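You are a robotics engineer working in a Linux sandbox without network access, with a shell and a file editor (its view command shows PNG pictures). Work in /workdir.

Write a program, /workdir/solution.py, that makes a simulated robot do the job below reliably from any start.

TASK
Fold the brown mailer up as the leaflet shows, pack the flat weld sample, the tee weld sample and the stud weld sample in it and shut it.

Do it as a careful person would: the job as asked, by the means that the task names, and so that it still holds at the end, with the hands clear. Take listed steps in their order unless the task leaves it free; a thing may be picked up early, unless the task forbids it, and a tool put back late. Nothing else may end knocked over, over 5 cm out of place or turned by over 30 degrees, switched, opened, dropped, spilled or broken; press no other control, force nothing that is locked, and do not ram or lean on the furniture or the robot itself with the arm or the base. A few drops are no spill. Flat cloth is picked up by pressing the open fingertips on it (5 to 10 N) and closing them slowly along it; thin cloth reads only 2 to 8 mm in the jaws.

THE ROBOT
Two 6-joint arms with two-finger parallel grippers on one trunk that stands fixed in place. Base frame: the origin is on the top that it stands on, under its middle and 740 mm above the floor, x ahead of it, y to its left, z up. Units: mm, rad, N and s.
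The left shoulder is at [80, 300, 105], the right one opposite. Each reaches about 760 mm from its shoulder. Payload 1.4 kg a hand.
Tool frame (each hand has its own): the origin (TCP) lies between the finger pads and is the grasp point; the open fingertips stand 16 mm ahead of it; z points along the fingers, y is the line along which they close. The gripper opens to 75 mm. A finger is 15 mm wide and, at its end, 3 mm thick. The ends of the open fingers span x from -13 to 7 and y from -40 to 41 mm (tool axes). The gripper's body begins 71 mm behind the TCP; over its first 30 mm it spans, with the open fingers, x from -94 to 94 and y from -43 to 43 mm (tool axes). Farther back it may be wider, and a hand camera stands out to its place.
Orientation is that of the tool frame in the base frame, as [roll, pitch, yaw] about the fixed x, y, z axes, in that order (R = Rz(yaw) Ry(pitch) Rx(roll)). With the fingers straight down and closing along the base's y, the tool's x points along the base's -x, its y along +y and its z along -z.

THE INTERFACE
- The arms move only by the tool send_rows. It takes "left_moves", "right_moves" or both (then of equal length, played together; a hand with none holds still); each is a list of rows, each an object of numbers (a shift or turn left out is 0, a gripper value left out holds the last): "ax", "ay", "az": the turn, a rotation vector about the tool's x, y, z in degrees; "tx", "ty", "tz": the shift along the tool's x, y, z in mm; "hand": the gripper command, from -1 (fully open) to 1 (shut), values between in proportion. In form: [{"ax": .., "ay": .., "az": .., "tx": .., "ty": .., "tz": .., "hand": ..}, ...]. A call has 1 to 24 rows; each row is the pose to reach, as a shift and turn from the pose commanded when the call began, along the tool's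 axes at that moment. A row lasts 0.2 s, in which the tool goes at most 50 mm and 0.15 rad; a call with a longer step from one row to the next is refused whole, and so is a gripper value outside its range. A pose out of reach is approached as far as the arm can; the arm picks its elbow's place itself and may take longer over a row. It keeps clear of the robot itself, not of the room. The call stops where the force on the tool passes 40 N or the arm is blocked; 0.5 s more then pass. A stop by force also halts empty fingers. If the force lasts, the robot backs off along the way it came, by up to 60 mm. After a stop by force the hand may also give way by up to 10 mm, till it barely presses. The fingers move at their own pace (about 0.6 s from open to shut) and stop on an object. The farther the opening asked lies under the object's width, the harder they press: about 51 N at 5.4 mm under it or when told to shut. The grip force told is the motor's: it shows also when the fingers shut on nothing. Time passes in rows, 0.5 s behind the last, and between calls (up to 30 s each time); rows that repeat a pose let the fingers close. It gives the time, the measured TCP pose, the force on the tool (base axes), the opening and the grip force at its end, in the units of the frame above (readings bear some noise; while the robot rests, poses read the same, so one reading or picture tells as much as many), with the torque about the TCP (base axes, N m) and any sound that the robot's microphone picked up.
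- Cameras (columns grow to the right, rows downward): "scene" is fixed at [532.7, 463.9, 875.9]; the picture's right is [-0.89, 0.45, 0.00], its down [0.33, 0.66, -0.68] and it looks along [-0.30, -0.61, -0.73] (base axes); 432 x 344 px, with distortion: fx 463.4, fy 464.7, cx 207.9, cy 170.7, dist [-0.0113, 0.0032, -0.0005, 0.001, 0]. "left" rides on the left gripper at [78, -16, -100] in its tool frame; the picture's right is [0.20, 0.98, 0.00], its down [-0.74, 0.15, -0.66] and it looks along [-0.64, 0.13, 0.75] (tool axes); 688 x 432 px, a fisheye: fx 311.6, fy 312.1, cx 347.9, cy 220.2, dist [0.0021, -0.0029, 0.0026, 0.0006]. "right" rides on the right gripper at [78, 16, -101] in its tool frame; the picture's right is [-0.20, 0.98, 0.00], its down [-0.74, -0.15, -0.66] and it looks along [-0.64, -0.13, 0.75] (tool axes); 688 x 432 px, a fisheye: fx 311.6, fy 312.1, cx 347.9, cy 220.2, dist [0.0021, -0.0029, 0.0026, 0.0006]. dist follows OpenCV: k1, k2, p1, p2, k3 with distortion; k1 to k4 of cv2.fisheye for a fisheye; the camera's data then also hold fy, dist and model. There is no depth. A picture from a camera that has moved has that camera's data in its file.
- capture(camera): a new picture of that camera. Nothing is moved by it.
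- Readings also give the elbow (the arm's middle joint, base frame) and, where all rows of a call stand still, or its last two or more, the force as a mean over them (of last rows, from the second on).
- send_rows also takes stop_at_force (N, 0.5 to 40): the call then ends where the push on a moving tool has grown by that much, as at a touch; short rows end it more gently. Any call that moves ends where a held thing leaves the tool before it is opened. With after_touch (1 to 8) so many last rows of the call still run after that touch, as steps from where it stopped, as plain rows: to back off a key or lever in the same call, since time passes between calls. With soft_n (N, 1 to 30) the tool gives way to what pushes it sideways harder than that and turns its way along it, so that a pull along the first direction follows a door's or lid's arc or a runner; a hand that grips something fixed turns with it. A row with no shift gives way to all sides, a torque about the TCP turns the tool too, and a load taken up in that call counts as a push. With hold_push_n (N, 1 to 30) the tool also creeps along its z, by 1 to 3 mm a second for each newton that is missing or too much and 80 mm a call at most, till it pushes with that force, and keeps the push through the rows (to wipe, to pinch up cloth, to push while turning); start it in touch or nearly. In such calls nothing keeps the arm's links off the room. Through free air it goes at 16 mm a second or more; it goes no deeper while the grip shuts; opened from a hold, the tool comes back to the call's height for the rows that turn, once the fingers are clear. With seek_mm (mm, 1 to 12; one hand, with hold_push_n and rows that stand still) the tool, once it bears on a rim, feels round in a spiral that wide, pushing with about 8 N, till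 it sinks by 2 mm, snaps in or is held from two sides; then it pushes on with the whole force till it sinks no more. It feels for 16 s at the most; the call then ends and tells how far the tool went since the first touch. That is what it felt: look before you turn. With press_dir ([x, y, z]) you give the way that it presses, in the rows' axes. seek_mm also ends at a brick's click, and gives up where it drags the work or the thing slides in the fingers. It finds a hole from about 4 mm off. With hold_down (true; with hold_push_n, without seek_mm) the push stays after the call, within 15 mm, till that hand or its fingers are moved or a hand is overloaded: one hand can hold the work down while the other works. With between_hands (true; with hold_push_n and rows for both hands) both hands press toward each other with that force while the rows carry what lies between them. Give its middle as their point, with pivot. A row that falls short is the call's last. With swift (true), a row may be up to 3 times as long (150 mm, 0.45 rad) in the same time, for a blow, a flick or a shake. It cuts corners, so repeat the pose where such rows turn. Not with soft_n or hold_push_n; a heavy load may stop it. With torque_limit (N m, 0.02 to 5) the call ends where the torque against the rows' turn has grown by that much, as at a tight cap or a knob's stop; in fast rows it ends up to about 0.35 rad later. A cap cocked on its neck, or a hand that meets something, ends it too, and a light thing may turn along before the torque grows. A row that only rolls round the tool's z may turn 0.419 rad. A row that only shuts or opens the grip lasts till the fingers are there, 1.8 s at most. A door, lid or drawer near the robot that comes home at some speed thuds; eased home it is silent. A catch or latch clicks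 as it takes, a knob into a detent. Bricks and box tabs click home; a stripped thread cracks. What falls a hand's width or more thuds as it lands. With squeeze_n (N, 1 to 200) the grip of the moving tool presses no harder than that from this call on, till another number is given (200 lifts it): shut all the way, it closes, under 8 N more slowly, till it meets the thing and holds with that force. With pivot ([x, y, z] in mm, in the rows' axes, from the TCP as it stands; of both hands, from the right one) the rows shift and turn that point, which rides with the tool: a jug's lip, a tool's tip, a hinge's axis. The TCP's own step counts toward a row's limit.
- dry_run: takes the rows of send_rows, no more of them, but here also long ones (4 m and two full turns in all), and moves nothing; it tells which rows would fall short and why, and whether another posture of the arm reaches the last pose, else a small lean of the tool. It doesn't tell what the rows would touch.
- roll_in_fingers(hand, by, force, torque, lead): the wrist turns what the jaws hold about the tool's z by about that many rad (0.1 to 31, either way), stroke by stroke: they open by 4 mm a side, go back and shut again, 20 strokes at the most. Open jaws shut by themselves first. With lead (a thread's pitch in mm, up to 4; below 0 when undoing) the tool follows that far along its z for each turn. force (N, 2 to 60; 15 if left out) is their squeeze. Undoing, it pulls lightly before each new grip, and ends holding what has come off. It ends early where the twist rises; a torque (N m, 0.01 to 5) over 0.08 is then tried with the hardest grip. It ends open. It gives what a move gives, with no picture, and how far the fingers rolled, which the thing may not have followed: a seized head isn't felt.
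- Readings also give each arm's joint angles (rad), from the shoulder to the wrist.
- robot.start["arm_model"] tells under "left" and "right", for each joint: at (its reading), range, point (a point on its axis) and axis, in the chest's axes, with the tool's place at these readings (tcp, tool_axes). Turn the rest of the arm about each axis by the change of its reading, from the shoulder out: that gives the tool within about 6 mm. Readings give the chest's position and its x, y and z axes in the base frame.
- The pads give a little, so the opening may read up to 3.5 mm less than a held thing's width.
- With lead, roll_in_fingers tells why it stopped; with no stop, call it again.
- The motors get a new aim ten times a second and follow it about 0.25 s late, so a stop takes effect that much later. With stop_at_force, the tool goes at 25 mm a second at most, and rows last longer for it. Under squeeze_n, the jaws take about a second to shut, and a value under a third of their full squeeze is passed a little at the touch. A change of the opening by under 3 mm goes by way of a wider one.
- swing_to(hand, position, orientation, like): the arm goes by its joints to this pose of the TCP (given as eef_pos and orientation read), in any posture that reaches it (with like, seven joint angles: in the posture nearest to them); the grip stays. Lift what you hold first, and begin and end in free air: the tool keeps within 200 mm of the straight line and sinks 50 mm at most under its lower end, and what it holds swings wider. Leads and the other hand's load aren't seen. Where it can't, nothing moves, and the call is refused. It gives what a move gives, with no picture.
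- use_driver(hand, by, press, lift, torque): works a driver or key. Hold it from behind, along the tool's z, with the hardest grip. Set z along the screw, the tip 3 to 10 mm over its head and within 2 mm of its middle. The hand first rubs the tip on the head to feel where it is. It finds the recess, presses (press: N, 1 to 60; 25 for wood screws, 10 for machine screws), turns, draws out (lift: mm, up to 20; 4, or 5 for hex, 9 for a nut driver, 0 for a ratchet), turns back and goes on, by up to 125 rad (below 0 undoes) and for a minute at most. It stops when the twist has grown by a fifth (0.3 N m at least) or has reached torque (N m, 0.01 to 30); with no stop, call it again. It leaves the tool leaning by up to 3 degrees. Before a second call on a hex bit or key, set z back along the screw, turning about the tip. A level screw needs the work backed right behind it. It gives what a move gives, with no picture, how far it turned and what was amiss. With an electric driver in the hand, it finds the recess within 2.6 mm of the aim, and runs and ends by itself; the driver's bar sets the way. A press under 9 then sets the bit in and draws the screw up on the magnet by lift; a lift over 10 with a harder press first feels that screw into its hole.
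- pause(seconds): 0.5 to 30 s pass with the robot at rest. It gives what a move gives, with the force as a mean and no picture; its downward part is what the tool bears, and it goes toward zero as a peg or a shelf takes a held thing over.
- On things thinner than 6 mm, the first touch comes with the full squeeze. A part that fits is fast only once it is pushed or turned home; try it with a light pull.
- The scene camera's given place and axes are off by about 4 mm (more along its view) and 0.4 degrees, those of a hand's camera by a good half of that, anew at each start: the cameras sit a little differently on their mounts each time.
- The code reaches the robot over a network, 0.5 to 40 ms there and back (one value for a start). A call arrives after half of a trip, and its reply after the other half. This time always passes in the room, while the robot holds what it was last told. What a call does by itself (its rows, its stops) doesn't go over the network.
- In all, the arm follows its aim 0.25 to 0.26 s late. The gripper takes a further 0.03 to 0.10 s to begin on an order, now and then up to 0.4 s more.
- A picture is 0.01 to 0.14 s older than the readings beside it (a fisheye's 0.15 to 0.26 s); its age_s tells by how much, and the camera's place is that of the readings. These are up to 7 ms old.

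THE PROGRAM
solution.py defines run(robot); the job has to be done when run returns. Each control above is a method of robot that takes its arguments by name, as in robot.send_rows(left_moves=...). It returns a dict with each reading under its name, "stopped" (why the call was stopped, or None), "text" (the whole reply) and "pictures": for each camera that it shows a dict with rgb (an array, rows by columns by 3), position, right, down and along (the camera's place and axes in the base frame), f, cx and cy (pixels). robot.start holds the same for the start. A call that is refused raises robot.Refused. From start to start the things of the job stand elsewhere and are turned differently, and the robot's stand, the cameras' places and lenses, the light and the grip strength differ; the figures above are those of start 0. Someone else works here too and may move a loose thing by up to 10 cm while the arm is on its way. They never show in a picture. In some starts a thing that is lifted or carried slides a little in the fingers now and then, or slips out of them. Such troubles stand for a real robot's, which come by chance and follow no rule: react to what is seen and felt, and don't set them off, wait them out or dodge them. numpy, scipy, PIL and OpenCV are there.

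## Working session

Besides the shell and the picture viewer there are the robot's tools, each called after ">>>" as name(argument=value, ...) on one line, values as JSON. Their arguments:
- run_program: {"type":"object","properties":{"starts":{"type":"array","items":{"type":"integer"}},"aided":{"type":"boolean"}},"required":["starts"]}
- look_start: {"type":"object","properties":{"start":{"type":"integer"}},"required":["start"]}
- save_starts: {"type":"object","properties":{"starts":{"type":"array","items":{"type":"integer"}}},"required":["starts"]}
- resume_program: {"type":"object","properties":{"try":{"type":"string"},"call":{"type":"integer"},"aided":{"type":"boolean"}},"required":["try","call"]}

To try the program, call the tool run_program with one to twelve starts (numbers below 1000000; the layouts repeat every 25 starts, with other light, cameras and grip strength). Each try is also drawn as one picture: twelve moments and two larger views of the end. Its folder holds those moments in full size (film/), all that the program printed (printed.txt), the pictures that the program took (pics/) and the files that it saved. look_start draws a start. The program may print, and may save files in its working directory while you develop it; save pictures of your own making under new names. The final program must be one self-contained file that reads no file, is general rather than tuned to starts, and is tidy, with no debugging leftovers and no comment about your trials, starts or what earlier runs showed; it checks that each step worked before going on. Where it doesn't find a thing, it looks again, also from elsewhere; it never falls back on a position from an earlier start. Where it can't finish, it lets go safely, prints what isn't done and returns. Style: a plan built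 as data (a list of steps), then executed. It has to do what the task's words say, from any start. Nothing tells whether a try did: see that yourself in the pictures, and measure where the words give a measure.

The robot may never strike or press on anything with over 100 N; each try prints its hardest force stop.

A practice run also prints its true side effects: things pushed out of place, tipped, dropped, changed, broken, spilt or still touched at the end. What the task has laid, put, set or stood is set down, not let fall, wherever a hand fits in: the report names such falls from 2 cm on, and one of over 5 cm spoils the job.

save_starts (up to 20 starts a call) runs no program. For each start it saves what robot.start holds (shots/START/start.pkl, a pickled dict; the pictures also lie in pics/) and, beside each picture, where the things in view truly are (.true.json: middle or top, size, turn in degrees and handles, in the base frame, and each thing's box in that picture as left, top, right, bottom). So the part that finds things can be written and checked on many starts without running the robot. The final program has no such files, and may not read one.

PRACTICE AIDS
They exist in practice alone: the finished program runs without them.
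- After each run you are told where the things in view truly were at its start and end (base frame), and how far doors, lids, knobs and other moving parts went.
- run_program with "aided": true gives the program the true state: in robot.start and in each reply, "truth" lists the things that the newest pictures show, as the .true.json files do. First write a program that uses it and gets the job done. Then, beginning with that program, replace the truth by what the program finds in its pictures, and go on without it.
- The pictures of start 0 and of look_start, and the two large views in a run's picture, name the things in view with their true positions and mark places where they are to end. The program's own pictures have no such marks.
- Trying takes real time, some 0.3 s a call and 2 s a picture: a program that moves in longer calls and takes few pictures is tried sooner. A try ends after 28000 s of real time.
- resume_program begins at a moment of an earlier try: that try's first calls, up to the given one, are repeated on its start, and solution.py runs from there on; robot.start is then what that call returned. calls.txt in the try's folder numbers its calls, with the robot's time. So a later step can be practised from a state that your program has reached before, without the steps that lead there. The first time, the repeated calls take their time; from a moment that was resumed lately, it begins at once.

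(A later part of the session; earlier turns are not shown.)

```bash
cd /workdir; cat src/g_job.py
```

```text
# ---------------------------------------------------------------- folding

# Places (x, y, turn) at which both arms reach the mailer for each part of the work.
FOR_FLAPS, FOR_FIRST_SIDE, FOR_SECOND_SIDE = (270, 0, 90), (268, -20, 232), (268, -30, 303)
FOR_PACKING, FOR_TUCK, FOR_LID = (268, 0, 270), (264, -170, 270), (240, 0, 290)
# The lid after it has been let go: sprung open, shut, or ajar with the tuck flap inside.
LID_CASES = [{"lid": lid, "tuck": tuck, "back": back} for lid, tuck, back in (
    ((44, 5.5), (77, 3.9), (87, 2.5)), ((89, 2), (88, 2), (90, 1)), ((70, 3), (98, 2), (90, 1)))]
# (how far the arm is swung outward, how far the hand is turned outward)
LOOKOUTS = (0, 90), (0, -90), (45, 70), (80, 0), (-45, -70), (60, -45), (0, 0), (-45, 45), (-80, 0)
# name: (creases, length, how far inside the crease the card is pinned, where along it that may be, the hand's lean)
FLAPS = {"front": (["front"], 61, 11, (25, -25, 50, -50), 0)}
for side, sign in (("+", 1), ("-", -1)):
    FLAPS |= {"back ear" + side: (["back ear" + side], 48, 12, (-5 * sign, -sign), 0),
              "inner" + side: (["top" + side, "inner" + side], 59.3, 2, [32 * sign], -16 * sign)}


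def astride(crease, at, tilt, width, inside):
    """The inner fingertip on the parent panel by a crease, the jaws spanning the flap, tilted over it."""
    return crease @ shift(-inside, at, CARD / 2) @ fold(tilt) @ pose((width / 2, 0, 0), -UP, ALONG)


def clasp(crease, at, angle, radius):
    """The jaws about a flap, pointing at its crease."""
    return crease @ shift(0, at, 0) @ fold(angle) @ pose((radius, 0, 0), (-1, 0, 0), ALONG)


def path(here, goal):
    """Frames on the way from one place on the table to another."""
    way = np.r_[np.subtract(goal, here)[:2], wrap(goal[2] - here[2])]
    return [planar(*(here + way * part)) for part in np.linspace(0, 1, 7)]


def on_ridge(mailer, side, outer, top, inner, tilt):
    """The closed fingertips flat on the crease above a side's inner wall, the hand tilted outward."""
    sign = int(side + "1")
    wall = mailer.but({"outer" + side: outer, "top" + side: top, "inner" + side: inner}).flap("inner" + side)
    out, _, up = (mailer.crease("outer" + side) @ fold(-tilt) @ turn((1, 0, 0), 5 * sign))[:3, :3].T
    return pose(apply(wall, (6.5, -8 * sign, -CARD / 2)) + 5.5 * out, -up, -out)


def over_side(mailer, side, outer, bend, depth=34):
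    """The jaws over a side whose two walls are bent against each other, leaning clear of the lid; and their opening."""
    wall = mailer.but({"outer" + side: outer, "top" + side: bend / 2, "inner" + side: bend / 2}).flap("inner" + side)
    tilt = 90 - max(bend, 90) / 2
    out, _, up = (mailer.crease("outer" + side) @ fold(-tilt))[:3, :3].T
    finger, width = apply(wall, (depth, (depth / 2 - 23) * int(side + "1"), -CARD / 2)), 9 + 2 * depth * sind(tilt)
    return pose(finger + out * width / 2, -up, -mailer.frame[:3, 1]) @ turn(ALONG, -33), width


def curl(crease, angle, radius, lean, facing, behind):
    """One fingertip pushes a flap round, the other is some way behind its parent panel; and the jaws' opening."""
    x, _, z = apply(fold(angle), (radius, 0, -CARD / 2))
    pad = z - np.clip((90 - angle) / 10, 0, 3)
    width = max(pad, 10) + CARD + behind
    point = (x + 5.5 * abs(sind(lean)), 0, pad - width / 2)
    return crease @ pose(point, (-cosd(lean), sind(lean), 0), facing * np.sign(lean) * ALONG), width


def on_lid(mailer, sign, back, lid, slant, radius, width, behind=0):
    """The rear fingertip on the lid's back, which it meets at a slant, the hand leaning aside; and the jaws' opening."""
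    frame = mailer.but({"back": back, "lid": lid}).flap("lid") @ shift(radius, 0, -CARD / 2) @ fold(-slant)
    return frame @ pose((2.7, -20 * sign, width / 2 - behind), (-cosd(30), sign * sind(30), 0), sign * ALONG), width


def over_lid(mailer, sign, back, lid, slant, tuck=121):
    """The jaws astride the lid's front crease, the front fingertip holding the tuck flap at an angle."""
    reach, behind = 33 - slant / 9, np.interp(tuck, (95, 112), (15, 0))
    up, _, front = apply(fold(slant + tuck), (reach, 0, -CARD / 2)) - apply(fold(slant), (0, 0, -CARD / 2))
    drop = -up / cosd(slant)
    return on_lid(mailer, sign, back, lid, slant, LID - drop, front + drop * sind(slant) + behind, behind)


class Job:
    def __init__(self, robot):
        self.rig = Rig(robot)
        self.eyes = Eyes(self.rig)
        self.eyes.state[PART["place"]] = 300, 0, 0
        self.lookouts = [(hand, bearing * out, roll * out) for bearing, roll in LOOKOUTS
                         for hand, out in zip(HANDS, (1, -1))]
        self.picked_at = None

    @property
    def mailer(self):
        return self.eyes.mailer

    def see(self, hand):
        """Looks at the mailer from where a hand stands, else from farther back and with the fixed camera."""
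        rig, eyes, here = self.rig, self.eyes, self.rig.arms[hand].goal
        if eyes.look(hand):
            return
        rig.move(hand, [here @ shift(z=-45)], push=rig.push[hand], rest=1)
        eyes.disturb(8, 4)
        eyes.loosen([name for name, angle in self.mailer.angles.items() if angle > 10 or name == "lid"], 4.1)
        if not (eyes.look(hand) or eyes.look("scene") and eyes.look(hand)):
            raise Trouble("the mailer isn't where it was")

    def approach(self, hand, where, width=None, blind=False, **options):
        """Goes to a pose near the mailer and looks, until the pose that follows from the look is at hand."""
        rig = self.rig
        for _ in range(3):
            rig.travel(hand, where(), width, **options)
            (self.eyes.look if blind else self.see)(hand)
            mm, degrees = apart(rig.arms[hand].goal, where())
            if mm < 25 and degrees < 12:
                return
        rig.travel(hand, where(), width, **options)

    def look_around(self):
        """Takes the hands to one place after another from which they see the table. Yields the hand each time."""
        rig = self.rig
        for _ in list(self.lookouts):
            hand, bearing, roll = self.lookouts.pop(0)
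            self.lookouts.append((hand, bearing, roll))
            ahead = apply(turn(UP, bearing), AHEAD)
            tip = pose(rig.arms[hand].foot + 260 * ahead + 160 * UP, 0.2 * ahead - UP, -apply(turn(UP, roll), ahead))
            if rig.room(hand, [tip], ()) > 8:
                rig.make_way(hand, [tip])
                rig.travel(hand, tip, 6, over=150)
                yield hand

    def find_mailer(self):
        eyes = self.eyes
        for hand in HANDS:
            eyes.see_fingers(View(self.rig.robot.start["pictures"][hand]), hand)
        cameras = chain(["scene"], (camera for hand in self.look_around() for camera in ("scene", hand)))
        if not any(eyes.locate(eyes.take(camera), camera, 480, 180) for camera in cameras):
            raise Trouble("the mailer isn't to be seen")
        eyes.tell_arms()

    def circle(self, hand):
        """Looks at the mailer from one side after another. Yields each time whether it was recognised."""
        rig, foot = self.rig, self.rig.arms[hand].foot
        for roll, tilt, back in ((0, 8, 70), (80, 12, 60), (0, 35, 200), (-80, 12, 60)):
            aim = apply(self.mailer.frame, (0, 40, 0))
            ahead = unit(aim - foot)
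            facing = apply(turn(UP, roll), ahead)
            away = aim - back * facing - foot
            reaches = sorted(range(220, 500, 40), key=lambda reach: abs(reach - np.linalg.norm(away)))
            tips = (pose(foot + unit(away) * reach + 130 * UP, ahead * sind(lean) - UP * cosd(lean), -facing)
                    for reach in reaches for lean in (tilt, tilt + 12))
            tip = next((tip for tip in tips if rig.room(hand, [tip], (), 75) > 12), None)
            if tip is not None:
                rig.make_way(hand, [tip])
                rig.travel(hand, tip, 75, over=120)
                yield self.eyes.look(hand)

    def survey(self, hand):
        """Looks at the mailer from several sides, which shows how far the arm's readings are off."""
        for seen in self.circle(hand):
            if seen:
                self.eyes.note_table()
        if self.eyes.unaimed(hand):
            raise Trouble("the %s hand's camera doesn't show the mailer" % hand)

    def let_go(self, hand):
        """Ends a hand's push and its grip, and draws it back and up."""
        rig, arm = self.rig, self.rig.arms[hand]
        if len(arm.load):
            rig.travel(hand, shift(z=12) @ self.picked_at, over=100)
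            rig.move(hand, [self.picked_at], mm=4, rest=2)
            arm.load = POLE[:0]
        if arm.gripping:
            rig.move(hand, [arm.goal])
            rig.grip(hand, arm.width + 24)
            rig.move(hand, [arm.goal @ shift(z=-55)])
        rig.rise(hand, OVER)
        self.eyes.disturb(2, 1)

    def recover(self, creases):
        """Lets go and looks at the mailer anew, taking little for granted about these creases."""
        for hand in sorted(HANDS, key=lambda hand: self.rig.push[hand].any()):
            self.let_go(hand)
        self.eyes.disturb(8, 4)
        self.eyes.loosen(creases, 18)
        self.eyes.look("scene")
        for hand in HANDS:
            any(self.circle(hand))

    def stand_clear(self):
        """Takes both hands away from the work."""
        for hand in sorted(HANDS, key=lambda hand: self.rig.push[hand].any()):
            self.let_go(hand)
        for hand, arm in self.rig.arms.items():
            self.rig.travel(hand, arm.aside(10), 75, over=150)

    def drag(self, goal, slack=12):
        """Takes the mailer to a place by its front wall, unless it is there. Gives whether it did."""
        for attempt in range(4):
            here = self.mailer.place
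            way = np.r_[np.subtract(goal, here)[:2], wrap(goal[2] - here[2])]
            if max(np.hypot(*way[:2]), 3 * abs(way[2])) < (max(slack, 24) if attempt else slack):
                return attempt > 0
            hand = self.take_by_front(here + way / 2 if abs(way[2]) > 115 else goal)
            self.rig.grip(hand, 50)
            self.rig.rise(hand, 90)
            self.see(hand)
        raise Trouble("the mailer doesn't follow the hand")

    def take_by_front(self, goal, hands=HANDS, spots=(25, -25, 48, -48)):
        """Grips the front wall and takes the mailer to a place. Gives the hand, which holds on."""
        rig, places = self.rig, path(self.mailer.place, goal)
        holds = {at: clasp(CREASE["front"], at, 90, 38) for at in spots}
        hand, at, flip = rig.choose({at: [place @ hold for place in places] for at, hold in holds.items()}, hands)
        rig.make_way(hand, [place @ holds[at] @ flip for place in places], self.swept(places))
        self.approach(hand, lambda: shift(z=50) @ self.mailer.frame @ holds[at] @ flip, 60)
        places = path(self.mailer.place, goal)
        radius = self.grab(hand, self.mailer.crease("front") @ shift(y=at), flip, self.mailer.angles["front"], 61)
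        if not 1 < rig.arms[hand].width < 4.5:
            raise Trouble("the %s hand has missed the front wall" % hand)
        hold = clasp(CREASE["front"], at, 90, radius) @ flip
        before = rig.arms[hand].tip()
        rig.move(hand, [shift(z=2) @ place @ hold for place in places[1:]] + [places[-1] @ hold], mm=22, degrees=5,
                 rest=1)
        self.eyes.carried(rig.arms[hand].tip() @ inverse(before))
        self.eyes.tell_arms()
        return hand

    def hold_front(self, hand, goal):
        """Takes the mailer to a place by its front wall and holds it down there."""
        self.take_by_front(goal, [hand], [48 * self.rig.arms[hand].side])
        self.rig.move(hand, [self.rig.arms[hand].tip()], push=-14 * UP, rest=1)

    def raise_flap(self, name, wanted, place=None, hands=HANDS):
        """Prises a flat flap up with one hand and creases it, so that it stands by itself."""
        rig, (names, length, inside, spots, lean) = self.rig, FLAPS[name]
        ends, hand = (151, 143, 132, 120) if wanted > 32 else (90,), None

        def bent():
            return sum(self.mailer.angles[n] for n in names)

        for attempt in range(8):
            if bent() > wanted:
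                return
            if place and self.drag(place, 22) or not hand:
                crease = self.mailer.crease(name)
                ways = {(at, end): [tip @ turn(ALONG, lean) for tip in (
                    astride(crease, at, -3, 75, inside), astride(crease, at, 46, 55, inside),
                    clasp(crease, at, 90, length - 20), clasp(crease, at, end, length - 20))]
                    for end in ends if end > wanted + 55 for at in spots}
                hand, (at, end), flip = rig.choose(ways, hands, names)
                rig.make_way(hand, [tip @ flip for tip in ways[at, end]])
                flip = turn(ALONG, lean) @ flip
                self.approach(hand, lambda: shift(z=70) @ astride(self.mailer.crease(name), at, 0, 75, 10) @ flip, 75)
            crease = self.mailer.but(dict.fromkeys(names, 0)).crease(name) @ shift(y=at)
            if bent() < 32:
                guess = self.prise(hand, crease, flip, bent(), length, inside)
                self.eyes.loosen(names[:-1], 3)
            else:
                guess = self.overfold(hand, crease, flip, bent(), length, end)
            self.eyes.expect(name, guess, 8 if guess < 60 else 14)
            if name == "front" and guess > 70:
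                for ear in ("front ear+", "front ear-"):
                    self.eyes.expect(ear, -12, 5)
            self.eyes.disturb(5, 1.5)
            rig.move(hand, [shift(z=45 + 0.5 * guess) @ astride(crease, 0, 0, 75, 5) @ flip], 75)
            self.see(hand)
        raise Trouble("the %s doesn't stay up" % name)

    def prise(self, hand, crease, flip, angle, length, inside):
        """One finger pins the card by the crease and the other lifts the flap's edge. Gives the likely set."""
        rig, arm, down = self.rig, self.rig.arms[hand], -19 * UP
        reach = length * cosd(angle)
        inside = min(inside, 69.5 - reach)
        opening = min(75, reach + inside + 7)

        def at(tilt, width):
            return astride(crease, 0, tilt, width, inside) @ flip

        rig.move(hand, [shift(z=10 + length * sind(angle)) @ at(-3, opening)], opening, rest=1)
        rig.settle(hand)
        rig.move(hand, [shift(z=3) @ at(-3, opening)], mm=8)
        rig.move(hand, [at(-3, opening)], push=down, mm=4, rest=1)
        shut = reach - 18
        rig.grip(hand, shut, 14 if angle < 12 else 10)
        for tilt in (20, 33, 46) if angle < 12 else (25, 46):
            rig.move(hand, [at(tilt, arm.width)], push=down, degrees=3)
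            if arm.width < shut + 4:
                break
        else:
            rig.wait(6)
        rig.move(hand, [arm.goal], push=0.4 * down)
        widths = np.linspace(arm.width, 75, int((75 - arm.width) / 4) + 2)[1:]
        rig.move(hand, [at(tilt, width) for width in widths], widths, push=0.4 * down, rest=1, squeeze_n=200)
        rig.move(hand, [shift(z=15) @ at(tilt, 75)])
        return 0.6 * (angle + tilt) - 3

    def grab(self, hand, crease, flip, angle, length):
        """Closes the rising jaws on a slanting flap's end, which stands it up. Gives the radius of the grip."""
        rig, arm, angle = self.rig, self.rig.arms[hand], min(angle, 88)

        def at(slant, overlap):
            tip = length * sind(slant) - overlap
            middle = (tip * cosd(slant) / sind(slant) + length * cosd(slant)) / 2
            return crease @ pose((middle, 0, tip), -UP, ALONG) @ flip

        height = max(4, length * sind(angle) - 22)
        slants = np.linspace(angle, 90, 60)
        spans = 2.5 + (length * sind(slants) - height) * cosd(slants) / sind(slants)
        overlap = length * sind(angle) - height
        rig.move(hand, [shift(z=overlap + 8) @ at(angle, overlap), at(angle, overlap)],
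                 np.clip(spans[0] + 24, 42, 75), rest=1)
        width = rig.grip(hand, max(0, spans[0] - 9), 9)
        slant = slants[np.abs(spans - width).argmin()]
        overlap = min(26, length * sind(slant) - height)
        widths = np.linspace(max(width, 3), 3, int(width / 3.5) + 2)[1:]
        tips = [at(np.degrees(np.arctan2(overlap, width - 3)), overlap) for width in widths]
        rig.move(hand, tips, np.maximum(widths - 5, 0), mm=8, squeeze_n=16)
        for _ in range(3):
            if not 3.4 < rig.grip(hand, 0) < 12:
                break
            rig.move(hand, [shift(z=3) @ arm.goal], rest=1)
            overlap -= 3
        return length - overlap

    def overfold(self, hand, crease, flip, angle, length, end):
        """Folds a flap far over between the jaws and holds it till its crease has set. Gives the likely set."""
        rig = self.rig
        radius = self.grab(hand, crease, flip, angle, length)
        caught = 1.2 < rig.arms[hand].width < 3.9
        if caught:
            arc = [clasp(crease, 0, a, radius) @ flip for a in np.linspace(90, end, 5)]
            rig.move(hand, arc[1:], degrees=5.1)
            rig.wait(14)
            rig.move(hand, arc[-2::-1], degrees=7.7)
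        rig.grip(hand, 50)
        rig.rise(hand, length + 15)
        return 0.58 * end if caught else angle + 5

    def pin(self, hand, side):
        """Holds the mailer down with a hand's closed fingertips on a flat side."""
        rig, out = self.rig, int(side + "1") * AHEAD
        spot = pose(128 * out + (0, 20, CARD + 2), -UP * cosd(28) - out * sind(28), out)
        rig.rise(other(hand), OVER)
        rig.make_way(hand, [self.mailer.frame @ spot])
        self.approach(hand, lambda: shift(z=90) @ self.mailer.frame @ spot, 0)
        rig.move(hand, [shift(z=14) @ self.mailer.frame @ spot], rest=1)
        rig.settle(hand)
        rig.move(hand, [shift(z=3) @ self.mailer.frame @ spot], mm=8)
        rig.move(hand, [self.mailer.frame @ spot], push=-22 * UP, mm=4, rest=1)

    def take_hold(self, hand, hold, width, name, thickness=CARD, **options):
        """Comes in along the fingers and grips a panel, at a pose that is worked out anew after a look."""
        rig = self.rig
        rig.make_way(hand, [hold()])
        self.approach(hand, lambda: hold() @ shift(z=-60), width, **options)
        rig.move(hand, [hold() @ shift(z=-32)], rest=1)
        rig.settle(hand)
        rig.move(hand, [hold()], mm=16, rest=1)
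        if not -2 < rig.grip(hand, 0) - thickness < 3:
            raise Trouble("the %s hand has missed the %s" % (hand, name))

    def ear_hold(self, wall, side, lean, facing, angles):
        """The jaws about an ear, leaning away from its wall."""
        mailer = self.mailer.but(angles)
        ear, up = mailer.flap(wall + " ear" + side), mailer.flap(wall)[:3, 0]
        out = ear[:3, 0]
        point = ear[:3, 3] + (27 * out if wall == "back" else 31 * out + 9 * up)
        return pose(point, -up * cosd(lean) - out * sind(lean), facing * out)

    def fold_ear(self, hand, side):
        """Grips a front ear from above and turns it in far enough to stay square to its wall."""
        rig, name = self.rig, "front ear" + side

        def hold(angle=None):
            return self.ear_hold("front", side, 22, 1, {name: max(0, self.mailer.angles[name]) if angle is None else angle})

        if self.mailer.angles[name] > 76:
            return
        self.drag(FOR_FLAPS, 20)
        self.pin(other(hand), OPPOSITE[side])
        self.take_hold(hand, hold, 50, name)
        rig.move(hand, [hold(angle) for angle in np.linspace(max(0, self.mailer.angles[name]), 153, 10)[1:]], degrees=7.7)
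        rig.wait(14)
        rig.move(hand, [hold(angle) for angle in np.linspace(153, 92, 5)[1:]], degrees=7.7, rest=1)
        rig.grip(hand, 24)
        self.eyes.expect(name, 88, 12)
        self.eyes.loosen(["front"], 2)
        rig.rise(hand, 110)
        self.let_go(other(hand))
        self.see(hand)
        if self.mailer.angles[name] < 76:
            raise Trouble("the %s doesn't stay in" % name)

    def bear_down(self, hand, side, tip, force):
        """Holds the mailer down by a grip at one side, with a twist that keeps the other side on the table."""
        twisted = turn(self.mailer.frame[:3, 1], -3 * int(side + "1"), tip[:3, 3]) @ tip
        self.rig.move(hand, [twisted], push=-force * UP, rest=1)

    def hold_back(self, hand, side):
        """Stands the back wall up by an ear and holds the mailer down with it."""
        rig, name = self.rig, "back ear" + side

        def hold(*angles):
            return self.ear_hold("back", side, 45, 1, dict(zip(("back", name), angles)))

        rig.make_way(hand, [hold(angle, 88) for angle in (0, 45, 90)])
        self.take_hold(hand, hold, 40, name)
        rig.move(hand, [hold(angle, 88) for angle in np.linspace(self.mailer.angles["back"], 90, 8)[1:]], push=-6 * UP,
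                 degrees=5)
        self.bear_down(hand, side, hold(90, 76), 16)
        self.eyes.expect("back", 89, 3)
        self.eyes.expect(name, 77, 3)
        self.eyes.disturb(4, 3)
        self.eyes.tell_arms()

    def side_at(self, side, outer, inner):
        """The inner wall's frame, for the outer wall's angle and the fold between the two."""
        return self.mailer.but({"outer" + side: outer, "top" + side: 0, "inner" + side: inner}).flap("inner" + side)

    def hoist(self, hand, side):
        """Grips a side's raised edge and stands the outer wall against the ears."""
        rig, name, at = self.rig, "inner" + side, -10 * int(side + "1")
        flip = turn(UP, 180 * (side == "+")) @ turn(ALONG, -28)
        names, length = FLAPS[name][:2]
        self.approach(hand, lambda: shift(z=80) @ astride(self.mailer.crease("top" + side), at, 0, 75, 0) @ flip, 75)
        rig.settle(hand)
        angle = sum(self.mailer.angles[n] for n in names)
        crease = self.mailer.but(dict.fromkeys(names, 0)).crease(name) @ shift(y=at)
        grip = clasp(np.eye(4), at, 0, self.grab(hand, crease, flip, angle, length)) @ flip
        if not 1.2 < rig.arms[hand].width < 3.9:
            raise Trouble("the %s hand has missed the side" % hand)
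        rig.move(hand, [self.side_at(side, a, 90 - 1.08 * a) @ grip for a in (15, 30, 50, 65, 78)],
                 push=-2 * crease[:3, 0], mm=12)
        rig.wait(6)
        rig.move(hand, [self.side_at(side, a, 90 - 1.08 * a) @ grip for a in (63, 48)], mm=15)
        self.eyes.expect("outer" + side, 43)
        self.eyes.expect(name, 36, 7)
        self.eyes.disturb(2, 2)
        rig.grip(hand, 50)
        rig.move(hand, [rig.arms[hand].goal @ shift(z=-50)])

    def press_ridge(self, hand, side):
        """Pushes a side upright with the closed fingertips and bears down on it, which folds its narrow top."""
        rig, mailer = self.rig, self.mailer
        out = mailer.crease("outer" + side)[:3, 0]
        outer, top, inner = (mailer.angles[name + side] for name in ("outer", "top", "inner"))
        rig.travel(hand, shift(*(22 * out)) @ on_ridge(mailer, side, outer, top, inner, 38), 0, over=135)
        rig.settle(hand)
        rig.move(hand, [on_ridge(mailer, side, a, top, inner, 38) for a in np.linspace(outer, 90, 5)], mm=10, rest=1)
        rig.settle(hand)
        for top, tilt, down, inward in ((2, 30, 6, 2), (7, 24, 12, 5), (25, 20, 16, 7), (45, 16, 16, 7),
                                        (65, 12, 14, 5), (85, 9, 14, 3)):
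            tip = on_ridge(mailer, side, 90, top, 90 - tilt - top, tilt)
            rig.move(hand, [tip], push=-inward * out - down * UP, degrees=4, rest=1)
        rig.wait(8)
        rig.move(hand, [shift(z=10) @ tip, shift(*(30 * out + 60 * UP)) @ tip])
        self.eyes.expect("outer" + side, 52, 5)
        self.eyes.loosen(["back ear" + side, "front ear" + side], 3)
        self.eyes.expect_either({"top" + side: (44, 6)}, {"top" + side: (8, 5)})
        self.eyes.loosen(["inner" + side], 5)
        self.eyes.disturb(2, 1)

    def roll_in(self, hand, side):
        """Closes the jaws over a side, which rolls its inner wall in, and lets them slide down till its tab clicks."""
        rig, mailer, arm = self.rig, self.mailer, self.rig.arms[hand]
        out = mailer.crease("outer" + side)[:3, 0]
        outer, bend = mailer.angles["outer" + side], mailer.angles["top" + side] + mailer.angles["inner" + side]

        def close(bends, depths):
            ways = [over_side(mailer, side, 90, *values) for values in np.broadcast(bends, depths)]
            rig.move(hand, *zip(*ways), mm=10, rest=1)

        lifting = [over_side(mailer, side, *angles) for angles in np.linspace((outer, bend), (89, 92), 3)]
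        rig.travel(hand, shift(*(12 * out + 15 * UP)) @ lifting[0][0], lifting[0][1], over=135)
        rig.settle(hand)
        rig.move(hand, *zip(*lifting), mm=10, rest=1)
        close((100, 110, 120), (35, 41, 47))
        depth = 50
        for _ in range(3):
            close([134], depth)
            rig.settle(hand)
            close((143, 151, 158, 165, 171, 176, 180), depth)
            if rig.grip(hand, 0) > 14:
                depth = 55
                continue
            rig.wait(4)
            rig.move(hand, [shift(z=-2) @ arm.tip()], push=15 * unit(arm.goal[:3, 2] - 2.3 * UP), rest=1)
            rig.grip(hand, arm.width - 0.1)
            rig.move(hand, [arm.tip()])
            if "click" in rig.sounds:
                break
            close([174], depth)
        close((172, 150, 130), (50, 45, 34))
        rig.move(hand, [arm.goal @ shift(z=-65)])
        rolled = {"outer" + side: (90, 1), "top" + side: (79, 2), "inner" + side: (101, 2)}
        sprung = {"outer" + side: (52, 4.1), "top" + side: (48, 4.1), "inner" + side: (52, 8)}
        self.eyes.expect_either(*[rolled] if "click" in rig.sounds else [sprung, rolled])
        for wall in ("back", "front"):
            self.eyes.expect(wall + " ear" + side, 90, 2)
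        self.eyes.disturb(3, 2)

    def pinch_side(self, hand, side, depth):
        """Grips a rolled side from above."""
        self.take_hold(hand, lambda: over_side(self.mailer, side, 90, 180, depth)[0], 34, "side", 3 * CARD, over=110)

    def hold_side(self, hand, side, goal):
        """Takes the mailer to a place by a rolled side and holds it down there."""
        rig, arm = self.rig, self.rig.arms[hand]
        self.pinch_side(hand, side, 42)
        places = path(self.mailer.place, goal)
        hold = inverse(places[0]) @ arm.goal
        rig.make_way(hand, [place @ hold for place in places], self.swept(places))
        before = arm.tip()
        rig.move(hand, [shift(z=1.5) @ place @ hold for place in places], mm=22, degrees=5, rest=1)
        self.eyes.carried(arm.tip() @ inverse(before), 3, 1.5)
        self.eyes.tell_arms()
        self.bear_down(hand, side, places[-1] @ hold, 14)

    def seat(self, hand, side):
        """Bears down on a rolled side with the closed fingertips, so that its tab goes into the slot."""
        rig, out = self.rig, int(side + "1") * AHEAD
        spot = pose(82 * out + (0, -8, 63), 0.03 * out - UP, -out)
        rig.make_way(hand, [self.mailer.frame @ spot])
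        rig.travel(hand, shift(z=20) @ self.mailer.frame @ spot, 0, over=110)
        rig.settle(hand)
        rig.move(hand, [shift(z=4) @ self.mailer.frame @ spot], mm=8)
        for force in (10, 18, 26):
            rig.move(hand, [self.mailer.frame @ spot], push=-force * UP, mm=2, rest=2)
        rig.rise(hand, 100)
        for name, angle in (("top", 88), ("inner", 92)):
            self.eyes.expect(name + side, angle, 2)

    def rolled(self, side):
        return self.mailer.angles["outer" + side] > 84 and self.mailer.angles["inner" + side] > 85

    def fold_side(self, hand, side):
        """Stands a side up against the ears, rolls its inner wall in and presses it down till its tab clicks."""
        rig, holder = self.rig, other(hand)
        rig.sounds.clear()
        if self.rolled(OPPOSITE[side]):
            self.hold_side(holder, OPPOSITE[side], FOR_SECOND_SIDE)
        elif not self.rolled(side):
            self.drag(FOR_FIRST_SIDE)
            self.hold_back(holder, OPPOSITE[side])
        for _ in range(10):
            outer, top = self.mailer.angles["outer" + side], self.mailer.angles["top" + side]
            if self.rolled(side):
                self.seat(hand, side)
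                if "click" in rig.sounds:
                    break
            try:
                if self.rolled(side):
                    self.pinch_side(hand, side, 50)
                    self.let_go(hand)
                else:
                    (self.hoist if outer < 30 else self.press_ridge if top < 28 else self.roll_in)(hand, side)
                self.see(hand)
            except Trouble as trouble:
                print("Working at a side: %s." % trouble)
                self.let_go(hand)
        if not self.rolled(side):
            raise Trouble("the side doesn't stay rolled in")
        if "click" not in rig.sounds:
            print("The %s hand heard no click from its side's tab." % hand)
        self.let_go(holder)
        self.eyes.expect("back", 83, 3)
        self.see(hand)

    def swept(self, places):
        """The points that the mailer's tall parts pass, as spheres."""
        tall = apply(inverse(self.mailer.frame), [point for point in outline(self.mailer) if point[2] > 40])[::4]
        return np.vstack([np.c_[apply(place, tall), np.zeros(len(tall))] for place in places])
```

```bash
cd /workdir; cat src/e_view.py src/e_z_samples.py
```

```text
# ---------------------------------------------------------------- pictures

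class View:
    """A picture, its lens and the spheres that may block it. Points are given in the camera's axes: right, down, along."""

    def __init__(self, picture, blockers=POLE):
        self.blockers = blockers
        self.rgb = picture["rgb"].astype(np.float32)
        self.focus = np.array([picture["f"], picture["fy"]])
        self.middle = np.array([picture["cx"], picture["cy"]])
        self.bend, self.fisheye = picture["dist"], picture["model"] == "fisheye"
        axes = np.array([picture["right"], picture["down"], picture["along"]]).T
        u, _, v = np.linalg.svd(axes)
        self.given = rigid(u @ v, picture["position"])
        self.grey = self.rgb.mean(2)
        self.level = np.log(self.grey + 6)
        self.slopes = {}
        self.smooth = cv2.GaussianBlur(self.rgb, (0, 0), 0.7)
        red, _, blue = self.smooth[self.grey > 40].T
        self.warm = np.percentile((red - blue) / (red + blue + 20), 88)
        warmth = cv2.GaussianBlur(3 * self.rgb[..., 0] - 2 * self.rgb[..., 2], (0, 0), 1)
        dark = (warmth < 0.68 * np.percentile(self.grey, 70)).astype(np.uint8)
        dark = cv2.morphologyEx(dark, cv2.MORPH_OPEN, np.ones((9, 9) if self.fisheye else (4, 4), np.uint8))
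        self.usable = 1 - cv2.dilate(dark, np.ones((9, 9), np.uint8)).astype(np.float32)

    def pixels(self, points):
        x, y, z = np.moveaxis(points, -1, 0)
        k = self.bend
        if self.fisheye:
            off = np.hypot(x, y) + 1e-9
            angle = np.arctan2(off, z)
            square = np.minimum(angle ** 2, 2)
            scale = angle * (1 + square * (k[0] + square * (k[1] + square * (k[2] + square * k[3])))) / off
            u, v = x * scale, y * scale
        else:
            x, y = x / np.maximum(z, 1), y / np.maximum(z, 1)
            square = np.minimum(x * x + y * y, 2)
            scale = 1 + square * (k[0] + square * (k[1] + square * k[4]))
            u = x * scale + 2 * k[2] * x * y + k[3] * (square + 2 * x * x)
            v = y * scale + k[2] * (square + 2 * y * y) + 2 * k[3] * x * y
        return np.stack([u, v], -1) * self.focus + self.middle

    @staticmethod
    def sample(image, pixels):
        """An image's values at pixels, zero outside it."""
        flat = pixels.reshape(-1, 2).astype(np.float32)
        grid = np.resize(flat, (len(flat) // 512 + 1, 512, 2))
        values = cv2.remap(image, grid, None, cv2.INTER_LINEAR).reshape(-1, *image.shape[2:])
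        return values[:len(flat)].reshape(*pixels.shape[:-1], *image.shape[2:])

    def slope(self, pixels, normals, blur):
        """The step in log brightness at pixels, across lines with these normals."""
        if blur not in self.slopes:
            smooth = cv2.GaussianBlur(self.level, (0, 0), blur)
            self.slopes[blur] = np.dstack(np.gradient(smooth)[::-1]) * 2.5 * np.hypot(blur, 1)
        return (self.sample(self.slopes[blur], pixels) * normals).sum(-1)

    def fingertip(self, near):
        """The pixel of the fingertip's end near a pixel, or None where it doesn't stand out."""
        left, top = np.round(near - 20).astype(int)
        patch = cv2.resize(cv2.GaussianBlur(self.grey, (0, 0), 0.7)[top:top + 41, left:left + 41], None, fx=4, fy=4)
        finger, behind = np.percentile(patch[110:], 8), np.median(patch[:80])
        _, labels, sizes, _ = cv2.connectedComponentsWithStats((patch < (finger + behind) / 2).astype(np.uint8))
        if behind < 1.5 * finger or len(sizes) < 2:
            return None
        rows, columns = np.nonzero(labels == 1 + sizes[1:, cv2.CC_STAT_AREA].argmax())
        end = rows < rows.min() + 12
        if rows.min() < 8 or np.ptp(columns[end]) > 56:
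            return None
        return (np.array([columns[end].mean(), rows.min()]) - 1.5) / 4 + (left, top)

# ---------------------------------------------------------------- the samples
# Sample frames: origin under the middle, x along the bar, the tee's stem or the stud's shank, z up.

def block(x0, x1, half_width, z0, z1):
    return np.array([(x, y, z) for x in (x0, x1) for y in (-half_width, half_width) for z in (z0, z1)], float)


def rod(x0, x1, radius, z):
    return np.array([(x, radius * cosd(a), z + radius * sind(a)) for x in (x0, x1) for a in range(0, 360, 36)])


SOLIDS = {"flat": [block(-50, 50, 15, 0, 16)],
          "tee": [block(-22, -12, 25, 0, 18), block(-12, 22, 5, 0, 18)],
          "stud": [block(-29, -21, 19, 0, 21), rod(-21, 21, 6.5, 10.5), rod(21, 29, 10.5, 10.5)]}
# name: (width in the jaws, weight in N, where along it the jaws take it)
SAMPLES = {"flat": (30, 3.7, 0), "tee": (10, 1.2, 7), "stud": (13, 0.9, 0)}
HOPELESS = 110  # how awkward a grasp may be at the most
PERIOD = {"flat": 180, "tee": 360, "stud": 360}
FOOT = (62, 300), (42, 106)  # middle and half size of the plate that an arm stands on


def grasp(name, lean, roll, half):
    """The fingertips' pose in a sample's frame: leaning along it and across it, the sloping fingers clear of its ends."""
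    across, _, along = SAMPLES[name]
    height = 4 + 5.5 * sind(lean) + abs(sind(roll)) * (across / 2 + 6)
    tip = turn(AHEAD, roll) @ pose((0, 0, 0), (-sind(lean), 0, -cosd(lean)), AHEAD)
    return shift(along, 0, height) @ turn(UP, half) @ shift(6.5 - lean / 3) @ tip


class Plan:
    """A picture laid flat on the table: where the table can be seen, and where something grey lies on it."""

    def __init__(self, view, camera, mailer, middle, half, cell, inside=False):
        self.eye, self.cell, steps = camera[:3, 3], cell, np.arange(-half, half + 1, cell)
        self.ground = np.stack(np.meshgrid(steps + middle[0], steps + middle[1], [0.0], indexing="ij"), -1)[:, :, 0]
        at = view.pixels(apply(inverse(camera), self.ground))
        rgb = view.sample(view.smooth, at)
        grey, warmth = rgb.mean(2), rgb[..., 0] - rgb[..., 2]
        tint = warmth / (rgb[..., 0] + rgb[..., 2] + 20)
        seen = (view.sample(np.ones_like(view.grey), at) > 0.99) & (np.linalg.norm(at - view.middle, axis=2) < 335)
        seen &= np.linalg.norm(self.ground - self.eye, axis=2) < 2.6 * self.eye[2]
        seen &= (np.abs(np.abs(self.ground[..., :2]) - FOOT[0]) > FOOT[1]).any(2) | (self.ground[..., 0] < 0)
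        if inside:
            seen &= (np.abs(apply(inverse(mailer.frame), self.ground))[..., :2] < (84, 54)).all(2)
        points = self.ground[seen] + CARD * UP
        seen[seen] = ~shadowed(view.blockers + (0, 0, 0, 2.5), self.eye, points) & ~covered(mailer.panels, self.eye, points)
        warm = np.percentile(tint[seen], 75) if inside and seen.any() else view.warm
        self.seen, self.wood = seen, seen & (tint > warm - 0.07)
        usual = [self.around(values) for values in (warmth, tint, grey)]
        self.light = grey / usual[2].clip(8)
        paler = (usual[1] - tint - 0.025) / 0.04
        paler = paler - 0.6 if inside else np.minimum(paler, (0.8 - warmth / usual[0].clip(8)) / 0.25)
        self.metal = np.float32(np.maximum(paler, (0.58 - self.light) / 0.14).clip(0, 1) * seen)
        self.odd = 0.4 * self.metal if inside else np.float32(np.where(seen, np.maximum(self.metal, ~self.wood), 0.5))
        self.inside = inside

    def around(self, values):
        """The mean of some values over the wood and card nearby."""
        n = int(120 / self.cell) | 1
        weights = np.float32(self.wood) + 1e-4
        return cv2.blur(values * weights, (n, n)) / cv2.blur(weights, (n, n))

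    def blobs(self, most):
        """The middles of small grey things, the clearest first."""
        score = cv2.GaussianBlur(self.metal, (0, 0), 10 / self.cell) - cv2.GaussianBlur(self.odd, (0, 0), 36 / self.cell)
        peaks = (score > 0.14) & (score == cv2.dilate(score, np.ones((int(75 / self.cell),) * 2, np.uint8)))
        return self.ground[peaks][np.argsort(-score[peaks])[:most]]

    def blank_out(self, name, place):
        """Leaves out a sample whose place is known."""
        shape = cv2.dilate(self.shape(name, np.array(place)), np.ones((3, 3), np.uint8))
        i, j = np.round((place[:2] - self.ground[0, 0, :2]) / self.cell).astype(int) - len(shape) // 2
        for image in (self.metal, self.odd):
            image[i:i + len(shape), j:j + len(shape)] *= 1 - shape

    def shape(self, name, place):
        """A sample's outline as the camera would show it, in a square about its place."""
        half, n = 76, int(76 / self.cell)
        mask = np.zeros((2 * n + 1, 2 * n + 1), np.uint8)
        for solid in SOLIDS[name]:
            rays = apply(planar(*place), solid) - self.eye
            flat = (self.eye - rays * self.eye[2] / rays[:, 2:])[:, :2] - place[:2]
            cv2.fillConvexPoly(mask, cv2.convexHull(np.int32(8 * (flat[:, ::-1] + half) / self.cell)), 1, shift=3)
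        return mask

    def match(self, name, places):
        """Slides a sample's outlines over the plan. Gives how well the best one fits, and its place."""
        best, ones = [], [np.ones((int(2 * mm / self.cell) | 1,) * 2, np.uint8) for mm in (3, 12)]
        for place in places:
            inside = self.shape(name, np.array(place))
            near, far = (cv2.dilate(inside, kernel) for kernel in ones)
            hit, stray = (cv2.matchTemplate(image, np.float32(mask), cv2.TM_CCORR)
                          for image, mask in ((self.metal, inside), (self.odd, 1.5 * far - near - 0.5 * inside)))
            fit, n = hit / (inside.sum() + stray), len(inside)
            i, j = np.unravel_index(fit.argmax(), fit.shape)
            light = np.percentile(self.light[i:i + n, j:j + n][inside > 0], 70)
            unlike = {"flat": light - 0.85, "tee": 0.6 - light, "stud": light - 0.65}[name] * (not self.inside)
            best.append((fit[i, j] - max(0, unlike), (*self.ground[i + n // 2, j + n // 2, :2], place[2])))
        return max(best)


def footprint(name, place, margin=0):
    """Points that cover a sample's place on the table."""
    x, y = np.abs(np.vstack(SOLIDS[name])[:, :2]).max(0) + margin
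    return apply(planar(*place), [(a, b, 0) for a in np.linspace(-x, x, 7) for b in (-y, 0, y)])
```

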